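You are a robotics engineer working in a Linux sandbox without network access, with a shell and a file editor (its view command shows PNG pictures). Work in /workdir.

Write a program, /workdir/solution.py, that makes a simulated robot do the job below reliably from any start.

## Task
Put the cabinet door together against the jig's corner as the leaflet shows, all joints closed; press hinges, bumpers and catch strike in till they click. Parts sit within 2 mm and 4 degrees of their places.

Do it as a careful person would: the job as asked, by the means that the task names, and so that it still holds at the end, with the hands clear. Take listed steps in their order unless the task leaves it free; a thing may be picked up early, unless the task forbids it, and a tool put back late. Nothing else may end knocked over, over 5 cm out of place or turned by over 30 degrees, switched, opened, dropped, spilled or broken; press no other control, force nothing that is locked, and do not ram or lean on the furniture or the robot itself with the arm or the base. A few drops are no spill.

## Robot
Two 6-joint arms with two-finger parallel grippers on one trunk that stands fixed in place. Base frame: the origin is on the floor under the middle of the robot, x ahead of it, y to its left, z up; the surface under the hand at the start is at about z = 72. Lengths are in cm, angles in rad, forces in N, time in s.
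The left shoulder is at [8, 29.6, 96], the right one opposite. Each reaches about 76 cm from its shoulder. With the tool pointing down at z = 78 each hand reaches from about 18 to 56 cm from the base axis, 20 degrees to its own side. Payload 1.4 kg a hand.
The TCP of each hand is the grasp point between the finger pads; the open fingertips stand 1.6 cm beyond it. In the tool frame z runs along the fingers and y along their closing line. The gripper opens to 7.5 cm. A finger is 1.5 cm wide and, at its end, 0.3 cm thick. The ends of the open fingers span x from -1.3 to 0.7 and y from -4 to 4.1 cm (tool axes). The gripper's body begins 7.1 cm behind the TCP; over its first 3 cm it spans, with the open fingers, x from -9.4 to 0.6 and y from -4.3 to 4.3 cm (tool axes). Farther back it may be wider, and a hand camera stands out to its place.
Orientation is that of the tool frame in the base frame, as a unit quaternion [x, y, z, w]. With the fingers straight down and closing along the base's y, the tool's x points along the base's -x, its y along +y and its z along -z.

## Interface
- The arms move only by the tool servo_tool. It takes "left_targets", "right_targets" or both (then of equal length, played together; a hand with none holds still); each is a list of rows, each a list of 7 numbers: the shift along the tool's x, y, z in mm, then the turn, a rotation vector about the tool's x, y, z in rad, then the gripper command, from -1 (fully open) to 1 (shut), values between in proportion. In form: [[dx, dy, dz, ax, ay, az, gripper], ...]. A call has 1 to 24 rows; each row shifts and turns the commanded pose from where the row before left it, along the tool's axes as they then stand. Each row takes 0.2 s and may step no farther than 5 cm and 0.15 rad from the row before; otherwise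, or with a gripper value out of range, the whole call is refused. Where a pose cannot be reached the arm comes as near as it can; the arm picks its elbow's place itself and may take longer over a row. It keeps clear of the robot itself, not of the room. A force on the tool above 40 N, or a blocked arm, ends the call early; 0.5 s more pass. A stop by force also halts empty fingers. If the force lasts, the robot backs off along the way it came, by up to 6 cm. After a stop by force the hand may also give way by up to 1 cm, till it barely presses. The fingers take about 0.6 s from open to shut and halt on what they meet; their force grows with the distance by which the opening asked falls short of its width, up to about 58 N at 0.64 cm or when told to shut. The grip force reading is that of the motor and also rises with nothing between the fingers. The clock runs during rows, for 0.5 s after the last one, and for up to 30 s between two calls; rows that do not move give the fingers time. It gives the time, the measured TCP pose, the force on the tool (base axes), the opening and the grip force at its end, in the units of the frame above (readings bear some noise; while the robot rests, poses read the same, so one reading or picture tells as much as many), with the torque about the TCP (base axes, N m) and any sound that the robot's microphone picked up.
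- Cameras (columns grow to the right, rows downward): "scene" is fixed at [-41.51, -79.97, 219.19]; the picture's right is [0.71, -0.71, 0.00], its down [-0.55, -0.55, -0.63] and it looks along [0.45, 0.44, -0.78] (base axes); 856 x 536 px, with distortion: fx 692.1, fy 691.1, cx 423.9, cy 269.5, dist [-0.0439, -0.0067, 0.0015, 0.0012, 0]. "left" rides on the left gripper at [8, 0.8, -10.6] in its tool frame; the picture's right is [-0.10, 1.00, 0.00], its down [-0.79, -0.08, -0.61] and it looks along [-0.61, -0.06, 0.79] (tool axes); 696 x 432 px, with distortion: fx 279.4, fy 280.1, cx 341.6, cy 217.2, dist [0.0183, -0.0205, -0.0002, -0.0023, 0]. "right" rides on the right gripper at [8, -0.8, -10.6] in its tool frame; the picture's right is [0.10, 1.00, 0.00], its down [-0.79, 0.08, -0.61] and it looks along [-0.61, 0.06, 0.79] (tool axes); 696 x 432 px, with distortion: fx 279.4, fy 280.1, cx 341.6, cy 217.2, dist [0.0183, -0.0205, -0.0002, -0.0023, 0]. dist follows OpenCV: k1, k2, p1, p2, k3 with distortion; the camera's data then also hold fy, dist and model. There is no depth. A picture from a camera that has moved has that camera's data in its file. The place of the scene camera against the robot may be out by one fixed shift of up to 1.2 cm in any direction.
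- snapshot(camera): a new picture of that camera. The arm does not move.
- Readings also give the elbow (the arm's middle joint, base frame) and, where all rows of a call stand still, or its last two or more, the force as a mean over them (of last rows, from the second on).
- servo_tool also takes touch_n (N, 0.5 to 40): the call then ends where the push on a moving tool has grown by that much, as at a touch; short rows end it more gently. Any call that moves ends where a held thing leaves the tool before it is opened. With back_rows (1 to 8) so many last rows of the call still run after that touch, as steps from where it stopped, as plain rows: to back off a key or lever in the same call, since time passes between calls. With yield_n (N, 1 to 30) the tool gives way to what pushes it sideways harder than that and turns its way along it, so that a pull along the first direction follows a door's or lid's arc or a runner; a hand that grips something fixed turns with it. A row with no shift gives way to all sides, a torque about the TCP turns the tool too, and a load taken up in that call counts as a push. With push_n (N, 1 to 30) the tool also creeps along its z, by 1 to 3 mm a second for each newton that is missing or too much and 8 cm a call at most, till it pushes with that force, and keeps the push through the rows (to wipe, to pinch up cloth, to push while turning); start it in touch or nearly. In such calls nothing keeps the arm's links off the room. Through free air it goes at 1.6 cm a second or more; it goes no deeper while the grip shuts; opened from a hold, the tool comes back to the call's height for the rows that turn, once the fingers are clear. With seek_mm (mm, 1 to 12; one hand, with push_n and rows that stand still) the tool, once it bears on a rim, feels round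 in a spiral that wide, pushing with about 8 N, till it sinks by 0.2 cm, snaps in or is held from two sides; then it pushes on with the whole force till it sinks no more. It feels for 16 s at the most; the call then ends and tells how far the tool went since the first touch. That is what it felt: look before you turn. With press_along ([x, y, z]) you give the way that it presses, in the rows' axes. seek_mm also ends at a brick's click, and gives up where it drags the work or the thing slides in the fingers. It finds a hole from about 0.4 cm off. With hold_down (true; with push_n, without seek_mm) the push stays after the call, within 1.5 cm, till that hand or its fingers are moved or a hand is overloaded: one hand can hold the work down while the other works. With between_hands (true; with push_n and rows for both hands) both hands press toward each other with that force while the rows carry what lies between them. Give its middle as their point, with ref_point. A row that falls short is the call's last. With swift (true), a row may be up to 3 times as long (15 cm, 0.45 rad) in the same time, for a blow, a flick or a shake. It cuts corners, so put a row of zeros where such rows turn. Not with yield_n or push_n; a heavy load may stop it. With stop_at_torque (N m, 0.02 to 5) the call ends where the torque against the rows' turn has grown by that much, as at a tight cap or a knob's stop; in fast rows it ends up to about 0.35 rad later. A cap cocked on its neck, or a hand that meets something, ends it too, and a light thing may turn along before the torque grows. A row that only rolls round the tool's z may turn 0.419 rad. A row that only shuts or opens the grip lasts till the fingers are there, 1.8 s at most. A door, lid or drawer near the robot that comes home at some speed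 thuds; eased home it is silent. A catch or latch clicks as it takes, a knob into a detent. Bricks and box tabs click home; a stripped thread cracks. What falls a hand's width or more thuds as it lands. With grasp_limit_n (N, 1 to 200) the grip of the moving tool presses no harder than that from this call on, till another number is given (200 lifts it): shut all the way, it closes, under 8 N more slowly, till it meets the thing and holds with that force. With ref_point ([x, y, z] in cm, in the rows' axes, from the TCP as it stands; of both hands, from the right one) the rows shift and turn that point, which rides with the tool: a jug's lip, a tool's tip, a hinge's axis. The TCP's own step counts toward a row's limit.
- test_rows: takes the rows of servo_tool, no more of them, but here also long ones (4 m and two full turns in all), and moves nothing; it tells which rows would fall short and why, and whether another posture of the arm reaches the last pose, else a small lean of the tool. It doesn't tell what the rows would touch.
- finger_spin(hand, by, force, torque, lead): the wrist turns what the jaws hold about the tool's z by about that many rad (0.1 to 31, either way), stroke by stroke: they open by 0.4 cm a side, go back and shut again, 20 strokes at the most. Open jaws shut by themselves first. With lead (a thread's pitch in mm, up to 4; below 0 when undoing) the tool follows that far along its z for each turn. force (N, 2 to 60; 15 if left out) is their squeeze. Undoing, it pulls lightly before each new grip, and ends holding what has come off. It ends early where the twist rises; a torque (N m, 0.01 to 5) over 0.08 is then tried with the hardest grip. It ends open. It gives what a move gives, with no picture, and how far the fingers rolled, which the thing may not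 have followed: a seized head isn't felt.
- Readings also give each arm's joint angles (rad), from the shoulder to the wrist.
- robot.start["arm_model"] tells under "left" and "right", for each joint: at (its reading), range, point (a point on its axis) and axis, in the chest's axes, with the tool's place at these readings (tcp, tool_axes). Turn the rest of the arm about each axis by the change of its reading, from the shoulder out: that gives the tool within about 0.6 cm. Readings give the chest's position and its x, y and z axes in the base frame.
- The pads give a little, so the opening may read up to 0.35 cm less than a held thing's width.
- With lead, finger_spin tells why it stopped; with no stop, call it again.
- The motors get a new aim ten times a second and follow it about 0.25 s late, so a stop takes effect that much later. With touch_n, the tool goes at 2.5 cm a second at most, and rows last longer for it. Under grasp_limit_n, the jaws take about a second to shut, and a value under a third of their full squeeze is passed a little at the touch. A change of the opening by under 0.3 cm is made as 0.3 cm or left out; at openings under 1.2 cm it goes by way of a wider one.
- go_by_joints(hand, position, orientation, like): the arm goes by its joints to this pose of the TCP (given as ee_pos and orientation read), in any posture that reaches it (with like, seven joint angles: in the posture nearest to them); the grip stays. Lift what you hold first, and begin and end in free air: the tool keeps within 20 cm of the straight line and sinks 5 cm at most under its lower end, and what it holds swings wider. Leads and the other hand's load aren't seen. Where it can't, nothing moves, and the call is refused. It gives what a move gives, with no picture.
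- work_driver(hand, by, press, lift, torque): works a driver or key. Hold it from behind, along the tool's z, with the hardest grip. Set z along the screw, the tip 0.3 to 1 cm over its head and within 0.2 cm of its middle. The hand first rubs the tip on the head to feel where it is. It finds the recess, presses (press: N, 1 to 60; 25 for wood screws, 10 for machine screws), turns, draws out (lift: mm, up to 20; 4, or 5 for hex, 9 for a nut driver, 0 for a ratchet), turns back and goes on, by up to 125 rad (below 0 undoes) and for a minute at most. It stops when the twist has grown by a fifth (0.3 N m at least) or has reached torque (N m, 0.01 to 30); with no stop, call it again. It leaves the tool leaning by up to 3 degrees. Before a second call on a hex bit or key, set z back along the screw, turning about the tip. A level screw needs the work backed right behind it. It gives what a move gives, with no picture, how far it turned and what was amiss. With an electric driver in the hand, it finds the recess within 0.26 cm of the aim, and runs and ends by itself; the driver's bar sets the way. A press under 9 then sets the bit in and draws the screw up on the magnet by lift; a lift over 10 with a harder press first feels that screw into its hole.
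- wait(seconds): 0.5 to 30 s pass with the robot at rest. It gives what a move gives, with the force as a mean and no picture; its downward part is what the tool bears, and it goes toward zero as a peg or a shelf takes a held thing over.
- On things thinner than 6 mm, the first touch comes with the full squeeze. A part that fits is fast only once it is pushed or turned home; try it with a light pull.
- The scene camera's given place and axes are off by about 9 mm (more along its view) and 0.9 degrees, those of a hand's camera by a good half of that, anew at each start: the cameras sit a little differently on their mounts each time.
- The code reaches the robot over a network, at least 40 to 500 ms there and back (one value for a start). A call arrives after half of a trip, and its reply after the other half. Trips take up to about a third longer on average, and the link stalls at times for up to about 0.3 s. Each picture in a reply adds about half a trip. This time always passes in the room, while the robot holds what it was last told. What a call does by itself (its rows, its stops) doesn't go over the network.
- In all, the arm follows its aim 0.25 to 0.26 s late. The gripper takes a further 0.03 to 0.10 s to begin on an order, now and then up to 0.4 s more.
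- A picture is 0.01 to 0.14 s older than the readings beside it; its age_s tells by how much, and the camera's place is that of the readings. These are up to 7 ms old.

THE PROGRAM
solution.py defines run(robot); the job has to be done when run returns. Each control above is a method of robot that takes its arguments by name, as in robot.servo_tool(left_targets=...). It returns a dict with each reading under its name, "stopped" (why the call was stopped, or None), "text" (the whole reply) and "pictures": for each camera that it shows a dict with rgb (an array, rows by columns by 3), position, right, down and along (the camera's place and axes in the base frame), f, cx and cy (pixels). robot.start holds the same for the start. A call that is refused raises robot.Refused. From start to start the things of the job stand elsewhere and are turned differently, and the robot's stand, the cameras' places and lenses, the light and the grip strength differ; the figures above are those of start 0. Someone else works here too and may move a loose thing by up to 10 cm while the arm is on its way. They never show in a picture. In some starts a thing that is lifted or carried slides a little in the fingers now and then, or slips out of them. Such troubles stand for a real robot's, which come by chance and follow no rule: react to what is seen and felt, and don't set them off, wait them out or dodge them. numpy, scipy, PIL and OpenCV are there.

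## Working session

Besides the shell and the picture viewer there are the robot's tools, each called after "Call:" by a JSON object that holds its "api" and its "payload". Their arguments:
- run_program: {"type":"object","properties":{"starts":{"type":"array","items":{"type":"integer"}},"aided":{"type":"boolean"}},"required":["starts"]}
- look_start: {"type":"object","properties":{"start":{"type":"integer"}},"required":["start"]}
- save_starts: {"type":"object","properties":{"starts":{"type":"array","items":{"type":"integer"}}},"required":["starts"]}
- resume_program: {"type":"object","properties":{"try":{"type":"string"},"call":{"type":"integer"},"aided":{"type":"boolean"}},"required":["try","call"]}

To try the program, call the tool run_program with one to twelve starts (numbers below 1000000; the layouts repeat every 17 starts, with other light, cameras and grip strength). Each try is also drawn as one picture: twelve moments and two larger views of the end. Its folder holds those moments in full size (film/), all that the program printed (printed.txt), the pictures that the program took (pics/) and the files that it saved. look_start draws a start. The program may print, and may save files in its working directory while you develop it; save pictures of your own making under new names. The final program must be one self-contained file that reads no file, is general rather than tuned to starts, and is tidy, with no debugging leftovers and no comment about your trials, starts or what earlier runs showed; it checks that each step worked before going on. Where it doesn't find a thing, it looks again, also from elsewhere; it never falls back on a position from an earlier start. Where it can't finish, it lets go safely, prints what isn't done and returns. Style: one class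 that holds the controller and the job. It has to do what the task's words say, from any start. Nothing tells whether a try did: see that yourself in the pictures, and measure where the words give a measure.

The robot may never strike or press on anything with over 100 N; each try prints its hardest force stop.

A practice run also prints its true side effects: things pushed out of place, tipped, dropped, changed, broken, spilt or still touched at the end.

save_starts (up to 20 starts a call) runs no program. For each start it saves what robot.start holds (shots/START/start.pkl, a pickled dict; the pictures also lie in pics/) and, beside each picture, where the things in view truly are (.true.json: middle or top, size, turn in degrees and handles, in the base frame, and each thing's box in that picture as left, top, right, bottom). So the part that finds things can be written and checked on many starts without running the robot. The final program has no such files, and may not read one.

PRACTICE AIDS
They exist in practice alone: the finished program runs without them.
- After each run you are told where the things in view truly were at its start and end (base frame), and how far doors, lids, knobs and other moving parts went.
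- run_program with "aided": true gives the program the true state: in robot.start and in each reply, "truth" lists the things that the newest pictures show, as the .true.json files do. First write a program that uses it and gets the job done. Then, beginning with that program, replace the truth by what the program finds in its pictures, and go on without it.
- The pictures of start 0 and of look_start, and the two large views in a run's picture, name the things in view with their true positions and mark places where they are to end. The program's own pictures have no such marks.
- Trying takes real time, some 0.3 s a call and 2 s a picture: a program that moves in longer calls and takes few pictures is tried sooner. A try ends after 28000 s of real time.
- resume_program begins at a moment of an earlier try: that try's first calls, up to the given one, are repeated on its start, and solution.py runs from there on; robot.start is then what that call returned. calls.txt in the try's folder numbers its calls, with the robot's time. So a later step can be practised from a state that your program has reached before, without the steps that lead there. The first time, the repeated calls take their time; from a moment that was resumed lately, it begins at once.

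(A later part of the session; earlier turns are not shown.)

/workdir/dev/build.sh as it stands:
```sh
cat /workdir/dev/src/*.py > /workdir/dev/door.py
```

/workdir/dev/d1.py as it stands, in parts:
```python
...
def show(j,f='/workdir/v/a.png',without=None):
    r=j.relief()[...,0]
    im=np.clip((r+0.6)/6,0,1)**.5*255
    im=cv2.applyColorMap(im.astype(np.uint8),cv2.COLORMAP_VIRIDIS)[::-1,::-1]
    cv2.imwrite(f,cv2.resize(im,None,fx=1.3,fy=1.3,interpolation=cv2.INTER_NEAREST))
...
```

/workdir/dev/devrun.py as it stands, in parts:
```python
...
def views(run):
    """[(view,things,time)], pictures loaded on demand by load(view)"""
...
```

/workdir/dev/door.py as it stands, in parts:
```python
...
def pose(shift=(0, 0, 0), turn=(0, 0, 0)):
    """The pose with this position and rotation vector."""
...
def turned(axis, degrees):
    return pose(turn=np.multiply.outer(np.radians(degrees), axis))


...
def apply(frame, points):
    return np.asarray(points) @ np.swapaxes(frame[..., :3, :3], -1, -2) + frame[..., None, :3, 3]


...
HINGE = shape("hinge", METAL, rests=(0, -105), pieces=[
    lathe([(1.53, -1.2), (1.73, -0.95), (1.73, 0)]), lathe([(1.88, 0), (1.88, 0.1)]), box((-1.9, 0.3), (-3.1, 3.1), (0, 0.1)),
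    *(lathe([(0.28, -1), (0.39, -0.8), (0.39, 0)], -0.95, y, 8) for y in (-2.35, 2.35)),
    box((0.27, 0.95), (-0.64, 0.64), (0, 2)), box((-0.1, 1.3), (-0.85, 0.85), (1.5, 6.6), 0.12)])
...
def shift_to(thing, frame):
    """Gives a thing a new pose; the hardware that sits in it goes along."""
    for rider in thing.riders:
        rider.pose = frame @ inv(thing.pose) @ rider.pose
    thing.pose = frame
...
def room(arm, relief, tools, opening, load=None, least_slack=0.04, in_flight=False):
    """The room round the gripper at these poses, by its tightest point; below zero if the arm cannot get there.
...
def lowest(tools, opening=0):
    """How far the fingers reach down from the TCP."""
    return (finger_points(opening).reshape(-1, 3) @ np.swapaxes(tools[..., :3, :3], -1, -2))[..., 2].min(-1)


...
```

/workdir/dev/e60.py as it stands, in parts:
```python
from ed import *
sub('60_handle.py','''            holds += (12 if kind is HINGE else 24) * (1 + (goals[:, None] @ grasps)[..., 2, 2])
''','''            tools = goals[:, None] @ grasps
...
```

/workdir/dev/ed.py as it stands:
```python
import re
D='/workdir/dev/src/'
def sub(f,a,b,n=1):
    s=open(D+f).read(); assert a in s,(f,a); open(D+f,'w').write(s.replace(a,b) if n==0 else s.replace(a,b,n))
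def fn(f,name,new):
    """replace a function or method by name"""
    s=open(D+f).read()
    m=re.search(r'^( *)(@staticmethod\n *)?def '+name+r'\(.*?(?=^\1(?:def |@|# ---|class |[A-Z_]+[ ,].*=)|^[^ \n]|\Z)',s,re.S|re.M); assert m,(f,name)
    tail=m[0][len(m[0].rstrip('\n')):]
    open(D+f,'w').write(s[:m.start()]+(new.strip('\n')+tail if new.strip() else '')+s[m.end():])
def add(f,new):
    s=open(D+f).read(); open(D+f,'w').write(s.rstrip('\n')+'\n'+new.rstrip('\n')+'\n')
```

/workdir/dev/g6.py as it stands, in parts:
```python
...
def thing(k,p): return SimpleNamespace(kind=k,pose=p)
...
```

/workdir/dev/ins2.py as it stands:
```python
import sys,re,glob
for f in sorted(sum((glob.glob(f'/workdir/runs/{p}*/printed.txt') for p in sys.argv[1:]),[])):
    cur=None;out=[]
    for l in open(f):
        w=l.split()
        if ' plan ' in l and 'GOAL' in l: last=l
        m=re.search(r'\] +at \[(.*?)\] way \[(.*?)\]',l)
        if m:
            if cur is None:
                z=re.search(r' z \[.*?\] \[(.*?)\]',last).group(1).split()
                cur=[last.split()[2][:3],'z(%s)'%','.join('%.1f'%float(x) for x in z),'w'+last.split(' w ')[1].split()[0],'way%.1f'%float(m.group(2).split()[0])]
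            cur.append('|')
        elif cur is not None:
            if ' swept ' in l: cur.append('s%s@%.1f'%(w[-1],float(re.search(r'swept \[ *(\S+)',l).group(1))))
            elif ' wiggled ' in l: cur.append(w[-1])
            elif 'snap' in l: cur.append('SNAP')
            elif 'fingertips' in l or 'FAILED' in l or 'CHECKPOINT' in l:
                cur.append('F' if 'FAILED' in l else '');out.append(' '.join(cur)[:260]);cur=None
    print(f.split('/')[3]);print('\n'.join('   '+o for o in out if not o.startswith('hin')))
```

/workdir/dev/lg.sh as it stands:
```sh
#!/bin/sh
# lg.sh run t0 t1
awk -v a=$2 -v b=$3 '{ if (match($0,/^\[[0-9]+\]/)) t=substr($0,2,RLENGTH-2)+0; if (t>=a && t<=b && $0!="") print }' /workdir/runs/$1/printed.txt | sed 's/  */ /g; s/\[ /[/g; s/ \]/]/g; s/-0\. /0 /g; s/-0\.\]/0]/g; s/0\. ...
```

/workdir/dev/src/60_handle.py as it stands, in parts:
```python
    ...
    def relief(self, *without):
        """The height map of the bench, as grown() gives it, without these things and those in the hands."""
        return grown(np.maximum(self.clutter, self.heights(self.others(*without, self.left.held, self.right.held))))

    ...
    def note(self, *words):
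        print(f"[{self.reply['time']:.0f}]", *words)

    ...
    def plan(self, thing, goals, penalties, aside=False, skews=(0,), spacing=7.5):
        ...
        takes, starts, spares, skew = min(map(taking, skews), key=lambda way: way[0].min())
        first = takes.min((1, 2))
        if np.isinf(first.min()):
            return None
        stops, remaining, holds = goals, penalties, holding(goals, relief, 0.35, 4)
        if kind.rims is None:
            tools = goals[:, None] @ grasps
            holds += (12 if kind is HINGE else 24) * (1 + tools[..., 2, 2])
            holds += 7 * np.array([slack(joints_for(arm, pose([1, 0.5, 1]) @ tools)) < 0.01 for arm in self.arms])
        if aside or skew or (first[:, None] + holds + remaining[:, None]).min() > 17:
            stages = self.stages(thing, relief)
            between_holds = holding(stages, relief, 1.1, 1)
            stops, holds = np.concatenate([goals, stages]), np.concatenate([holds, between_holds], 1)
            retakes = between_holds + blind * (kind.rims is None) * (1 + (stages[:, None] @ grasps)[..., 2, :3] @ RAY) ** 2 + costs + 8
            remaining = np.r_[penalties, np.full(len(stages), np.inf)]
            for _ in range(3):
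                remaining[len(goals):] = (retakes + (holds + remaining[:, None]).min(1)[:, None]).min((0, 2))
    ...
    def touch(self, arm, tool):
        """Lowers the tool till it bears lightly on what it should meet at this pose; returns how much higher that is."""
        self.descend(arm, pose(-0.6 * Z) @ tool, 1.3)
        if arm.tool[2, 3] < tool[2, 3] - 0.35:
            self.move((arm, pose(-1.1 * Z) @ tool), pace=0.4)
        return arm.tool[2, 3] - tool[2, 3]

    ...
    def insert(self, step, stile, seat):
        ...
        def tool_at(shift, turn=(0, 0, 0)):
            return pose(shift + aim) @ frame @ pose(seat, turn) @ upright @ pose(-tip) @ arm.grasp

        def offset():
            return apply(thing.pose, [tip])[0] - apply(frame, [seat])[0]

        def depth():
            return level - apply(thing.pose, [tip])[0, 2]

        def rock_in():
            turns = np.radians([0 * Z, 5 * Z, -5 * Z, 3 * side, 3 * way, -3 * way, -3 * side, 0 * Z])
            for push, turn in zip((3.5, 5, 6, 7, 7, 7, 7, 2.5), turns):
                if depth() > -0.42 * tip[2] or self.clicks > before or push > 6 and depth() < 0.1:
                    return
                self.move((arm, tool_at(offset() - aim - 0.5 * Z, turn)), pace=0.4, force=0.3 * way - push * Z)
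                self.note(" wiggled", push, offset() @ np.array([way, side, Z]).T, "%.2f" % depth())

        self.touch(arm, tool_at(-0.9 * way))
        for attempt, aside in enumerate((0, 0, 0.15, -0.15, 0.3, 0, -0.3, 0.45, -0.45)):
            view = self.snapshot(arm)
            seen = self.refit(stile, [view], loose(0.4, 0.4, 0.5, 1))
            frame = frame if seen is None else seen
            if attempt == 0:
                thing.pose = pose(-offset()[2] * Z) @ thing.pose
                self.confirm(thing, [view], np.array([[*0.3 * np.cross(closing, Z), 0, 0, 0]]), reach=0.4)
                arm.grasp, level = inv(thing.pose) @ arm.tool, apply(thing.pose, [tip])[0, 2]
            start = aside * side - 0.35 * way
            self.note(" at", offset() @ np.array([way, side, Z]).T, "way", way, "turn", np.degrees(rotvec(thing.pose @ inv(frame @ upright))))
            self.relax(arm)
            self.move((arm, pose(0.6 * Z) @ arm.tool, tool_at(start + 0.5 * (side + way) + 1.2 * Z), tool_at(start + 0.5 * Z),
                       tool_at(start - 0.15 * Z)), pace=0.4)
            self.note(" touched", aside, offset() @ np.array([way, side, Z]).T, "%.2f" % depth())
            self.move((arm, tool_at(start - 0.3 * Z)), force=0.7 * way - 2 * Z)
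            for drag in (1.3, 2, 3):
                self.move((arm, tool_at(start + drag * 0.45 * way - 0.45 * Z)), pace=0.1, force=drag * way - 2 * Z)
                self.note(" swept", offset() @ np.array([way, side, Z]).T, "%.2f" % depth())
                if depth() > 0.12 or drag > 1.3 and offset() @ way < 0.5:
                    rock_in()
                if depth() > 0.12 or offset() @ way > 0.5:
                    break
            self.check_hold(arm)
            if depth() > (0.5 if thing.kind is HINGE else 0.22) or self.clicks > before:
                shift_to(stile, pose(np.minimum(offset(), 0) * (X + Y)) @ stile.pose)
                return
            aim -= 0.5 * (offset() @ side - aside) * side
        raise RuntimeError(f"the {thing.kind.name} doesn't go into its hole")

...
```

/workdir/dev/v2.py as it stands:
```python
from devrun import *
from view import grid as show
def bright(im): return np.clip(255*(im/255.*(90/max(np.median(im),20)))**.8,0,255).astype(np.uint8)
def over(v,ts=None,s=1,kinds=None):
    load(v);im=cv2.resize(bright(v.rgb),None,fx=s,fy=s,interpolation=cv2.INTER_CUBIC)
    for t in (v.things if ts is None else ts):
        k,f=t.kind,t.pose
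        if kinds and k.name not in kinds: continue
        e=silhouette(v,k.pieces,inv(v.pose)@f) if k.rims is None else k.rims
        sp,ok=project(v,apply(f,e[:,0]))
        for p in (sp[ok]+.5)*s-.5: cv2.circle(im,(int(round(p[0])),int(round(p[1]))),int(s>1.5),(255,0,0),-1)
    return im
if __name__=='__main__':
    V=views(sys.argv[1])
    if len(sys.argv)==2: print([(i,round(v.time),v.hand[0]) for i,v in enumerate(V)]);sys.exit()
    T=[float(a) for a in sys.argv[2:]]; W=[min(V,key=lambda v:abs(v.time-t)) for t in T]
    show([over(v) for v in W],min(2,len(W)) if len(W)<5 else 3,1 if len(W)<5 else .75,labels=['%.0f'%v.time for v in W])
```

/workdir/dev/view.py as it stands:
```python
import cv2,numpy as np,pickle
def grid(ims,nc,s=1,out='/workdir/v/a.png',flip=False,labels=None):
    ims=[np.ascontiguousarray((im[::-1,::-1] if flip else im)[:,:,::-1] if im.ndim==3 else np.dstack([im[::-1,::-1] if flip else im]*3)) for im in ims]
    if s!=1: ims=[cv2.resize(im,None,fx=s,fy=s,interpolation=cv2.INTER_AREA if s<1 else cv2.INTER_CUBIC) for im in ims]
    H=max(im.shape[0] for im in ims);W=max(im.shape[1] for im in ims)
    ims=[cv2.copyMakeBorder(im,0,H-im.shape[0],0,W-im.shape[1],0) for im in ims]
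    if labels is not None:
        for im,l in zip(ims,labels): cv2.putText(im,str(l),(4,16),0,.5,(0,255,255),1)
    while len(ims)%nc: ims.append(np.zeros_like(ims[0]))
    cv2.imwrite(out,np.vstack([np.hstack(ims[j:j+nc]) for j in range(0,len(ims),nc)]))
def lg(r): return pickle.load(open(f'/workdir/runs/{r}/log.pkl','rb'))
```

```bash
cd /workdir/dev; cat > e61.py <<'EOF'
from ed import *
sub('60_handle.py',"pose([1, 0.5, 1]) @ tools)) < 0.01","pose([1.5, 0.5, 1.2]) @ tools)) < 0.04")
EOF
python3 e61.py; sh build.sh; (timeout 500 python3 p6.py 3 2>&1 | grep -v "plan plank\|plan rail" | cut -c1-220) > /tmp/p3.txt & (timeout 500 python3 p6.py 1 2>&1 | grep -v "plan plank\|plan rail" | cut -c1-220) > /tmp/p1.txt; wait; cat /tmp/p3.txt /tmp/p1.txt; python3 ins2.py 045 044
```

```text
layout 3 (61.4, 18.8) real
  [0] plan hinge stile l 3.9 = 1.1+1.4+1.4+0.0 GOAL [ -7.5 -15.4   1.6] 1.0 z [ 0.5   0.02 -0.87] [-0.   -0.5  -0.87] cam -0.5 -0.5 w 5.5 1.1 
  [726] plan catch stile l 3.9 = 1.1+1.6+1.1+0.0 GOAL [-21.8 -15.3   1. ] 1.0 z [ 0.  0. -1.] [-0. -0. -1.] cam -0.0 -0.0 w 5.5 1.9 
  [848] plan hinge r 36.5 = 5.9+2.3+1.7+26.6 stage [-16.5 -39.3   0.6] 1.0 z [ 0.71  0.1  -0.7 ] [ 0.    0.87 -0.5 ] cam -0.7 0.9 w 1.7 1.9 
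  [848] plan hinge r 36.5 = 5.9+2.3+1.7+26.6 stage [-16.5 -39.3   0.6] 1.0 z [ 0.71  0.1  -0.7 ] [ 0.    0.87 -0.5 ] cam -0.7 0.9 w 1.7 1.9 
  [890] plan hinge l 17.7 = 6.8+1.5+9.4+0.0 GOAL [-2.2 -6.   1.9] 1.0 z [ 0.   -0.79 -0.61] [ 0.79  0.   -0.61] cam -0.8 -0.8 w 1.7 2.8 
     static 10 N q3 1.72
  [930]  fingertips 0 [ 0.34  0.   -0.94] 6.9
     static 22 N q3 0.85
  [950] plan hinge l inf = inf+2.2+inf+inf GOAL [ -2.2 -22.    1.9] 1.0 z [-0.9   0.07 -0.43] [-0.26  0.    0.97] cam 0.9 0.3 w 1.7 3.7 SKEW -50
  [950]  loosen [22.992 23.038 23.062 23.631 23.948 24.04 ] [[-5.0, 0.0], [-4.6, -1.9], [-4.6, 1.9], [-3.5, 0.0], [-7.0, 0.0], [-6.5, -2.7]]
   DRAG [-5.  0.  0.]
  [950]  fingertips 1 [ 0.73  0.01 -0.68] 32.2
  [991] plan hinge r 67.4 = 6.3+4.1+4.3+52.6 stage [-21.5  11.3   1.3] -0.3 z [ 0.59 -0.38 -0.71] [ 0.2   0.7  -0.68] cam -0.7 -0.7 w 1.25 2.8 
  [1033] plan hinge l 44.6 = 1.2+1.4+1.3+40.7 stage [-21.5  11.3   1.3] -0.3 z [-0.22  0.13 -0.97] [ 0.13  0.22 -0.97] cam 0.3 0.3 w 1.7 2.8 
  [1074] plan hinge r 32.1 = 6.8+1.8+4.3+19.3 stage [-16.5 -48.5   0.6] 1.0 z [ 0.35  0.61 -0.71] [-0.   -0.87 -0.5 ] cam -0.7 0.9 w 1.7 2.8 
  [1125] plan hinge r 10.8 = 4.2+1.0+5.6+0.0 GOAL [ -2.2 -22.    1.9] 1.0 z [ 0.    0.61 -0.79] [ 0.61  0.   -0.79] cam -0.6 -0.6 w 1.7 2.8 
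     static 14 N q3 1.15
  [1161]  fingertips 1 [ 0.42  0.   -0.91] 9.2
     static 21 N q3 0.77
  [1179] plan catch strike r 23.4 = 11.9+0.2+11.3+0.0 GOAL [-21.2 -14.    2.3] 1.0 z [ 0.71  0.01 -0.71] [ 0.18  0.68 -0.71] cam -0.7 -0.7 w 1.8 1.1 
  [1225]  fingertips 1 [ 0.18  0.18 -0.97] 4.0
     static 25 N q3 1.36
  [1241] plan bumper l inf = inf+2.7+inf+0.0 GOAL [-21.2  -2.5   1.9] 1.0 z [-0.5  -0.87  0.  ] [-0.  0.  1.] cam 0.0 0.0 w 1.4 0.6 
  [1241] plan bumper l inf = inf+2.7+inf+0.0 GOAL [-21.2  -2.5   1.9] 1.0 z [ 0.95 -0.3   0.  ] [-0.  0.  1.] cam 0.0 0.0 w 1.4 0.6 
  [1241] plan bumper r 31.5 = 2.0+0.0+1.4+28.0 stage [-14.  -18.6   1.9] 0.0 z [ 0.07  0.11 -0.99] [ 0.11  0.07 -0.99] cam -0.1 -0.1 w 1.4 1.9 
  [1283] plan bumper l 20.0 = 2.8+2.1+15.1+0.0 GOAL [-21.2  -2.5   2.3] 1.0 z [ 0.53  0.3  -0.79] [-0.21 -0.77 -0.61] cam 0.6 -0.8 w 1.4 1.1 
  [1335]  fingertips 0 [-0.07 -0.25 -0.97] 3.8
     static 35 N q3 1.90
  [1351] plan bumper r 33.3 = 3.1+0.2+1.6+28.4 stage [-14.  -18.6   1.9] 0.0 z [ 0.25 -0.08 -0.97] [ 0.13 -0.22 -0.97] cam -0.3 -0.3 w 1.4 1.9 
  [1401] plan bumper r 20.4 = 3.2+2.1+15.1+0.0 GOAL [-21.2 -25.5   2.3] 1.0 z [-0.3   0.53 -0.79] [-0.    0.79 -0.61] cam 0.6 -0.8 w 1.4 1.1 
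  [1442]  fingertips 1 [-0.07  0.25 -0.97] 3.7
     static 30 N q3 1.76
cpu 89 calls 689 t 1608
layout 1 (56.4, 18.8) real
  [0] plan hinge stile l 3.3 = 1.1+0.9+1.3+0.0 GOAL [ -7.5 -15.4   1.6] 1.0 z [ 0.26 -0.01 -0.97] [-0.   -0.26 -0.97] cam -0.3 -0.3 w 5.5 1.9 
  [695] plan catch stile l 4.2 = 1.2+1.7+1.3+0.0 GOAL [-21.8 -15.3   1. ] 1.0 z [-0.13 -0.   -0.99] [ 0.    0.13 -0.99] cam 0.1 0.1 w 5.5 1.9 
  [813] plan hinge r 22.3 = 8.2+1.5+12.5+0.0 GOAL [-2.2 -6.   1.9] 1.0 z [ 0.87  0.04 -0.49] [ 0.87  0.   -0.5 ] cam -0.9 -0.9 w 1.7 2.8 
  [813] plan hinge r 41.4 = 4.4+1.8+3.6+31.5 stage [-21.5  11.3   1.3] -0.3 z [ 0.32 -0.56 -0.76] [ 0.3   0.53 -0.79] cam -0.6 -0.6 w 1.7 1.9 
  [813] plan hinge r 22.3 = 8.2+1.5+12.5+0.0 GOAL [-2.2 -6.   1.9] 1.0 z [ 0.87  0.04 -0.49] [ 0.87  0.   -0.5 ] cam -0.9 -0.9 w 1.7 2.8 
     static 13 N q3 0.95
  [850]  fingertips 0 [ 0.17  0.   -0.98] 6.9
     static 24 N q3 0.77
  [878] plan hinge r 39.3 = 1.9+1.4+1.3+34.7 stage [ -1.5 -39.3   1.3] -0.3 z [ 0.11 -0.14 -0.98] [ 0.    0.13 -0.99] cam -0.2 -0.1 w 1.7 2.8 
  [918] plan hinge r 26.7 = 2.3+2.3+6.0+16.1 stage [ -4.  -39.3   0.6] 1.0 z [-0.    0.61 -0.79] [ 0.    0.92 -0.38] cam 0.6 -0.9 w 1.7 1.1 
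  [962] plan hinge r 7.9 = 2.6+2.2+3.1+0.0 GOAL [ -2.2 -22.    1.9] 1.0 z [ 0.   -0.38 -0.92] [ 0.38  0.   -0.92] cam -0.4 -0.4 w 1.7 2.8 
     static 22 N q3 0.93
  [1001]  fingertips 1 [ 0.34  0.   -0.94] 5.7
     static 23 N q3 0.92
  [1018] plan catch strike r 22.3 = 10.8+0.2+11.3+0.0 GOAL [-21.2 -14.    2.3] 1.0 z [ 0.71  0.01 -0.71] [ 0.18  0.68 -0.71] cam -0.7 -0.7 w 1.8 1.1 
  [1064]  fingertips 1 [ 0.13  0.22 -0.97] 4.4
     static 27 N q3 1.51
  [1081] plan bumper l inf = inf+2.7+inf+0.0 GOAL [-21.2  -2.5   1.9] 1.0 z [-0.5   0.86  0.  ] [-0.  0.  1.] cam 0.0 0.0 w 1.4 0.6 
  [1081] plan bumper l inf = inf+2.7+inf+0.0 GOAL [-21.2  -2.5   1.9] 1.0 z [-0.19 -0.98  0.  ] [-0.  0.  1.] cam 0.0 0.0 w 1.4 0.6 
  [1081] plan bumper r 32.0 = 2.3+0.0+1.2+28.5 stage [-14.  -18.6   1.9] 0.0 z [ 0.07 -0.11 -0.99] [ 0.11  0.07 -0.99] cam -0.1 -0.1 w 1.4 1.9 
  [1124] plan bumper l 20.5 = 3.1+2.1+15.2+0.0 GOAL [-21.2  -2.5   2.3] 1.0 z [ 0.53  0.3  -0.79] [-0.21 -0.77 -0.61] cam 0.6 -0.8 w 1.4 1.1 
  [1177]  fingertips 0 [-0.07 -0.25 -0.97] 3.8
     static 40 N q3 2.08
  [1193] plan bumper r 34.6 = 5.3+0.1+1.2+28.0 stage [-14.  -18.6   1.9] 0.0 z [ 0.02  0.13 -0.99] [-0.07  0.11 -0.99] cam -0.1 -0.1 w 1.4 0.6 
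  [1247] plan bumper r 20.0 = 2.8+2.1+15.1+0.0 GOAL [-21.2 -25.5   2.3] 1.0 z [-0.3   0.53 -0.79] [-0.    0.79 -0.61] cam 0.6 -0.8 w 1.4 1.1 
  [1295]  fingertips 1 [ 0.    0.26 -0.97] 3.7
     static 33 N q3 1.93
cpu 78 calls 635 t 1459
044_start104

044_start105

044_start122

044_start88

045_start121
   cat z(-0.1,0.1,-1.0) w1.8 way1.0 | s0.08@0.1 s0.12@0.1 0.14 0.17 0.16 0.16 0.09 s0.09@0.1 0.12 0.18 0.14 0.14 0.08 | s0.01@0.3 s0.03@1.1 | s0.11@0.1 s0.08@0.1 0.10 0.15 0.13 0.13 0.08 s0.07@0.1 0.09 0.15 0.11 0.12 0.08 | s0.12@0.1 s0.10@0.1 0.12 0.12 0.13 0.14
   cat z(-0.0,0.0,-1.0) w1.8 way0.3 | s-0.00@-0.3 s0.01@0.7 | s0.00@-0.2 s0.04@0.6 | s0.01@0.0 s0.02@0.7 | s0.01@-0.1 s0.02@0.6 | s0.01@-0.1 s0.02@0.6 | s0.01@0.1 s0.04@1.0 | s0.05@-0.1 s0.05@0.7 | s0.04@0.3 s0.02@0.6 | s0.04@-0.1 s0.05@0.7 F
   cat z(0.0,-0.0,-1.0) w1.8 way1.0 | s0.03@-0.1 s0.04@0.6 | s0.04@-0.3 s0.02@0.3 0.05 0.04 0.05 s0.04@1.3 | s-0.03@-0.2 s-0.05@0.3 -0.00 0.03 -0.01 s0.00@1.6 | s-0.03@-0.3 s-0.02@0.5 | s-0.02@-0.2 s-0.03@0.4 -0.00 0.01 -0.01 s0.01@2.1 | s-0.04@-0.2 s-0.01@0.5 0.
   cat z(0.0,-0.1,-1.0) w1.8 way0.3 | s-0.03@0.3 s-0.01@1.3 | s-0.01@0.1 s-0.03@1.2 | s-0.04@0.1 s-0.04@0.2 -0.02 -0.03 0.00 s-0.07@0.4 -0.04 -0.03 -0.01 | s-0.07@-0.6 s-0.09@-0.1 -0.07 -0.07 -0.02 s-0.11@0.6 | s-0.11@-0.6 s-0.03@0.3 -0.04 -0.03 0.03 s-0.09@0.4 -
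   cat z(0.0,0.1,-1.0) w1.8 way0.3 | s0.71@-0.0 
   bum z(-0.2,-0.8,-0.6) w1.4 way0.3 | s-0.02@0.1 s-0.01@0.4 -0.02 -0.04 -0.02 s-0.05@1.0 | 
045_start125
   cat z(-0.1,-0.1,-1.0) w1.8 way0.9 | s0.02@-0.2 s0.61@0.1 
   bum z(-0.2,-0.8,-0.6) w1.4 way0.3 | s0.00@-0.2 s-0.01@0.0 -0.03 -0.03 -0.04 s-0.00@0.5 | s-0.01@-0.2 s-0.02@0.1 -0.02 -0.03 -0.01 s0.38@0.5 0.66 
   bum z(-0.2,0.8,-0.6) w1.4 way0.3 | s0.00@0.1 s0.01@1.2 | s0.44@0.2 
045_start126
   cat z(-0.1,0.1,-1.0) w1.8 way1.0 | s0.64@0.1 
   bum z(-0.2,-0.8,-0.6) w1.4 way0.3 | s-0.07@-0.0 s0.35@0.3 0.48 
   bum z(-0.0,0.8,-0.6) w1.4 way0.3 | s0.54@0.2 
045_start129
   cat z(0.1,0.5,-0.9) w1.8 way0.3 | s0.64@0.2 
   bum z(-0.2,-0.7,-0.7) w1.4 way0.3 | s0.51@0.1 
   bum z(-0.0,0.8,-0.6) w1.4 way0.3 | s0.59@0.1 
045_start132
   cat z(0.0,-0.0,-1.0) w1.8 way1.0 | s0.15@0.0 0.51 
   bum z(-0.2,-0.7,-0.7) w1.4 way0.3 | s0.61@0.1 
   bum z(-0.2,0.8,-0.6) w1.4 way0.3 | s-0.02@0.7 | s-0.02@0.6 | s0.38@0.4 
045_start134
   cat z(-0.1,0.2,-1.0) w1.8 way0.3 | s0.61@0.1 
   bum z(-0.2,-0.7,-0.7) w1.4 way0.3 | s0.29@0.1 0.30 0.25 0.28 0.30 0.28 0.28 0.31 0.31 
   bum z(-0.2,0.8,-0.6) w1.4 way0.3 | s-0.01@0.7 | s0.55@0.4 
045_start139
   cat z(0.2,0.7,-0.7) w1.8 way0.3 | s-0.57@1.1 | s-0.57@1.1 | s-0.56@1.1 | s-0.57@1.1 | s-0.55@1.2 | s-0.55@1.1 | s-0.54@1.3 | s-0.57@1.2 | s-0.52@1.2 F
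   cat z(0.2,0.7,-0.7) w1.8 way0.3 | s0.02@-0.6 s0.04@-0.5 0.03 -0.02 -0.05 s0.06@-0.6 0.04 -0.03 -0.02 | s0.02@-0.6 s0.04@-0.5 0.03 -0.03 -0.04 s0.07@-0.5 0.03 -0.04 -0.04 | s-0.74@0.8 | s0.02@0.5 F
   cat z(-0.1,-0.1,-1.0) w1.8 way0.7 | s-0.01@0.2 s0.03@0.7 | s0.02@0.3 s-0.01@0.8 | s0.02@0.3 s0.02@0.9 | s0.03@0.4 s0.03@0.8 | s0.01@0.3 s0.02@0.7 | s0.02@0.4 s0.03@0.8 | s0.02@0.3 s0.04@0.7 | s0.03@0.2 s0.05@0.7 | s0.03@0.3 s0.03@1.0 F
   cat z(0.1,-0.1,-1.0) w1.8 way0.3 | s-0.04@-0.1 s-0.07@0.8 | s-0.05@0.2 s-0.06@1.0 | s-0.06@0.2 s-0.08@1.0 | s-0.03@0.1 s-0.07@0.9 | s-0.07@0.1 s-0.08@0.9 | s-0.05@0.1 s-0.05@0.9 | s-0.03@0.1 s-0.02@0.9 | s-0.06@0.1 s-0.10@1.3 | s-0.04@0.1 s-0.04@1.1 F
   cat z(-0.1,0.1,-1.0) w1.8 way0.3 | s-0.00@0.4 s-0.01@1.1 | s0.02@0.2 s0.01@1.2 | s0.02@0.1 s0.01@1.0 | s0.03@-0.1 s0.04@1.0 | s0.01@0.2 s-0.01@1.1 | s0.03@0.1 s0.04@0.8 | s0.03@0.1 s0.03@1.0 | s0.04@0.3 s0.02@0.9 | s-0.01@0.1 s0.02@1.4 F
045_start77
   cat z(0.2,0.6,-0.8) w1.8 way0.3 | s0.54@0.5 
   bum z(-0.2,-0.7,-0.7) w1.4 way0.3 | s0.54@0.2 
   bum z(-0.2,0.8,-0.6) w1.4 way0.3 | s0.02@0.7 | s0.71@0.3 
045_start88
```

```bash
cd /workdir/dev; cat > e62.py <<'EOF'
from ed import *
F='60_handle.py'
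sub(F,'''                if depth() > -0.42 * tip[2] or self.clicks''','''                if depth() > deep or self.clicks''')
sub(F,'''        self.touch(arm, tool_at(-0.9 * way))
        for attempt''','''        # The stile's level is felt first, where a peg cannot drop into the hole and doesn't hide it from the camera.
        spots = 1.4 * apply(turned(Z, np.arange(-120, 121, 30)), [X])[:, 0]
        tools = pose(spots) @ step.release @ arm.grasp
        spot = spots[np.argmin(spots @ tools[0, :3, 0] + 3 * (room(arm, self.relief(), tools, arm.opening) < 0.1))]
        self.touch(arm, tool_at(-0.9 * way if thing.kind is HINGE else spot))
        for attempt''')
sub(F,'''            start = aside * side - 0.35 * way
''','''                deep = np.clip(arm.tool[2, 3] + lowest(arm.tool, arm.opening) - level - 0.1, 0.13, -0.42 * tip[2])
                self.note(" sticks out", arm.tool[2, 3] + lowest(arm.tool, arm.opening) - level)
            start = aside * side - (0.35 if attempt < 2 else 0.7) * way
''')
sub(F,'''drag > 1.3 and offset() @ way < 0.5:''','''drag > 1.3 and (offset() - start) @ way < 0.85:''')
sub(F,'''            if depth() > (0.5 if thing.kind is HINGE else 0.22) or self.clicks > before:
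                shift_to(stile, pose(np.minimum(offset(), 0) * (X + Y)) @ stile.pose)
''','''            needed = min(deep, 0.22) if thing.kind is not HINGE else 0.5 if abs(offset() @ way) < 0.6 else 0.7
            if depth() > needed or self.clicks > before:
                shift_to(stile, pose(np.clip(offset(), -0.5, 0) * (X + Y)) @ stile.pose)
''')
EOF
python3 e62.py; sh build.sh; sed -n '/^def exposed/,/^def /p' src/30_find.py; sh lg.sh 045_start88 960 1200 170
```

```text
def exposed(thing, relief):
    """The thing's kind without those rims that lie against or under something else, and those pieces that are in a hole."""
    kind = SimpleNamespace(**vars(thing.kind))
    if kind.rims is not None:
        points = apply(thing.pose, kind.rims[:, 0])
        kind.rims = kind.rims[points[:, 2] > under(relief, points)[:, 2] + 0.1]
    elif thing.home:
        kind.pieces = [piece for piece in kind.pieces if piece[:, 2].max() > 0]
    return kind
[963] pushed [0.14 -0.02 0.16 0 0 0]
[968] anchor 0.59 [0.01 -0.02 0.09 -0.44 -0.17 0.06]
[968] slid 0.46>0.71 [0 0.04 0 0 0 -0.02]
[968] fit rail 0.71 0.46 [0.08 0.13 0 0 0 -0.02] [-11.42 -27.34 0.95]
[968] push rail [0 1. 0.] right cost 3.0 tool [-0.07 0.25 -0.97] [-0.97 -0.26 0] aside 0 travel 1.74
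[990] anchor 0.85 [0.06 -0.39 0.14 -0.14 0.14 0.15]
[992] short 0.03 [0.01 -0.14 0.21]
[997] anchor 0.75 [0.1 -0.36 0.03 0.3 -0.45 -0.12]
[997] fit rail 0.65 0.65 [-0.01 -0.62 0 0 0 0] [-11.42 -26.25 0.95]
[997] push rail [1. 0 0.] right cost 2.7 tool [0.26 0 -0.97] [0 -1. 0] aside 0 travel -0.08
[1014] pushed [0.13 -0.15 0.27 0 0 0]
[1020] anchor 0.67 [0.06 0.06 0.05 -0.45 0.18 -0.05]
[1020] slid 0.38>0.42 [-1.03 -0.09 0 0 0 0.02]
[1020] fit rail 0.38 0.38 [0.05 0.01 0 0 0 0.06] [-11.37 -26.23 0.95]
[1028] anchor 0.76 [0.01 0.08 0.1 -0.5 0.51 -0.02]
[1028] anchor 0.82 [0.08 -0.03 0.24 -0.73 0.3 -0.1]
[1028] fit rail 0.74 0.74 [-0.04 0.22 0 0 0 0.02] [-11.47 -26.03 0.95]
[1028] SEATED rail [0.03 -0.43 0 0 0 0.2]
[1038] anchor 0.92 [0.08 0.16 0.13 -0.57 0.47 -0.39]
[1038] anchor 0.72 [-0.01 0.02 0.04 -0.5 -0.03 -0.14]
[1038] fit rail 0.82 0.82 [0.05 -0.03 0 0 0 0] [-11.42 -26.06 0.95]
[1038] SEATED rail [0.08 -0.46 0 0 0 0.04]
[1038] push rail [1. 0 0.] right cost 2.4 tool [0.26 0 -0.97] [0 -1. 0] aside 0 travel -0.08
[1052] pushed [0.19 0.02 0.22 0 0 0]
[1058] anchor 0.71 [0.08 0.07 0.09 -0.38 0.21 -0.1]
[1058] slid 0.43>0.43 [0 -0.07 0 0 0 0.01]
[1058] fit rail 0.43 0.43 [-0.06 -0.13 0 0 0 0.04] [-11.48 -26.19 0.95]
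[1066] anchor 0.76 [0.02 0.07 0.1 -0.45 0.43 -0.02]
[1066] anchor 0.78 [0.1 -0.08 0.26 -0.69 0.29 -0.15]
[1066] fit rail 0.74 0.74 [-0.05 0.02 0 0 0 0.] [-11.47 -26.04 0.95]
[1066] push rail [0 1. 0.] right cost 3.4 tool [-0.07 0.25 -0.97] [-0.97 -0.26 0] aside 0 travel 0.44
[1082] anchor 0.85 [0.05 -0.44 0.15 -0.12 0.18 0.08]
[1084] short 0.14 [-0.09 -0.14 -0.14]
[1086] short -0.08 [0.23 -0.02 0.18]
[1090] anchor 0.77 [0.01 -0.47 0.32 -0.17 0.26 -0.16]
[1090] slid 0.38>0.88 [0.02 -0.05 0 0 0 0.04]
[1090] fit rail 0.88 0.38 [0.17 -0.58 0 0 0 0] [-11.31 -26.18 0.95]
[1090] push rail [1. 0 0.] right cost 2.7 tool [0.26 0 -0.97] [0 -1. 0] aside 0 travel -0.19
[1112] pushed [0.15 -0.02 0.14 0 0 -0.01]
[1118] anchor 0.69 [0.08 0.05 0.08 -0.4 0.32 -0.07]
[1118] slid 0.39>0.42 [-0.93 -0.02 0 0 0 0.]
[1118] fit rail 0.39 0.39 [-0.15 -0.02 0 0 0 0.06] [-11.45 -26.2 0.95]
[1127] anchor 0.77 [0.04 0.06 0.11 -0.55 0.37 -0.04]
[1127] anchor 0.76 [0.13 -0.17 0.34 -0.64 0.02 -0.09]
[1127] consensus 0.59>0.59
[1127] slid 0.59>0.63 [0 -0.28 -0.05 -0.19 0.01 0.]
[1127] fit rail 0.59 0.59 [-0.15 0.25 0 0 0 0.01] [-11.45 -25.93 0.95]
[1127] SEATED rail [0.05 -0.33 0 0 0 0.39]
[1136] anchor 0.92 [0.09 0.17 0.13 -0.52 0.48 -0.34]
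[1136] anchor 0.71 [0.02 0.03 0.02 -0.43 0.1 -0.11]
[1136] fit rail 0.85 0.85 [0.01 -0.03 0 0 0 -0.01] [-11.44 -25.96 0.95]
[1136] SEATED rail [0.06 -0.36 0 0 0 0.01]
[1136] FAILED RuntimeError("the rail doesn't go home")
[1146] fit rail 0.85 0.85 [-0.03 0.13 0 0 0 0] [-11.46 -25.83 0.95]
[1146] push rail [1. 0 0.] right cost 2.4 tool [0.26 0 -0.97] [0 -1. 0] aside 0 travel -0.04
[1164] pushed [0.19 -0.04 0.26 0 0 0]
[1169] anchor 0.68 [0.06 0.03 0.08 -0.44 0.2 -0.14]
[1169] fit rail 0.61 0.61 [0.03 -0.09 0 0 0 0] [-11.44 -25.92 0.95]
[1169] push rail [0 1. 0.] right cost 3.0 tool [-0.07 0.25 -0.97] [-0.97 -0.26 0] aside 0 travel 0.32
[1187] anchor 0.82 [0.05 -0.42 0.16 -0.08 0.26 0.09]
[1192] anchor 0.80 [0.06 -0.39 0.03 0.42 -0.13 -0.37]
[1192] fit rail 0.84 0.84 [0.12 -0.49 0 0 0 0.] [-11.31 -26.12 0.95]
[1192] push rail [1. 0 0.] right cost 2.7 tool [0.26 0 -0.97] [0 -1. 0] aside 0 travel -0.19
```

```bash
cd /workdir/dev; cat > e63.py <<'EOF'
from v2 import *
V=views('045_start88')
W=[min(V,key=lambda v:abs(v.time-t)) for t in (990,997,1028,1136)]
for v in W: print(v.time,v.pose[:3,3])
from view import grid as show
show([over(v,s=1) for v in W],2,1.3,labels=['%.0f'%v.time for v in W])
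EOF
python3 e63.py
```

```text
990.5 [-19.75 -34.97  13.05]
997.3 [-19.94 -35.21  16.74]
1028.5 [ -4.12 -37.98  21.73]
1136.2 [-22.71 -34.21  21.57]
```

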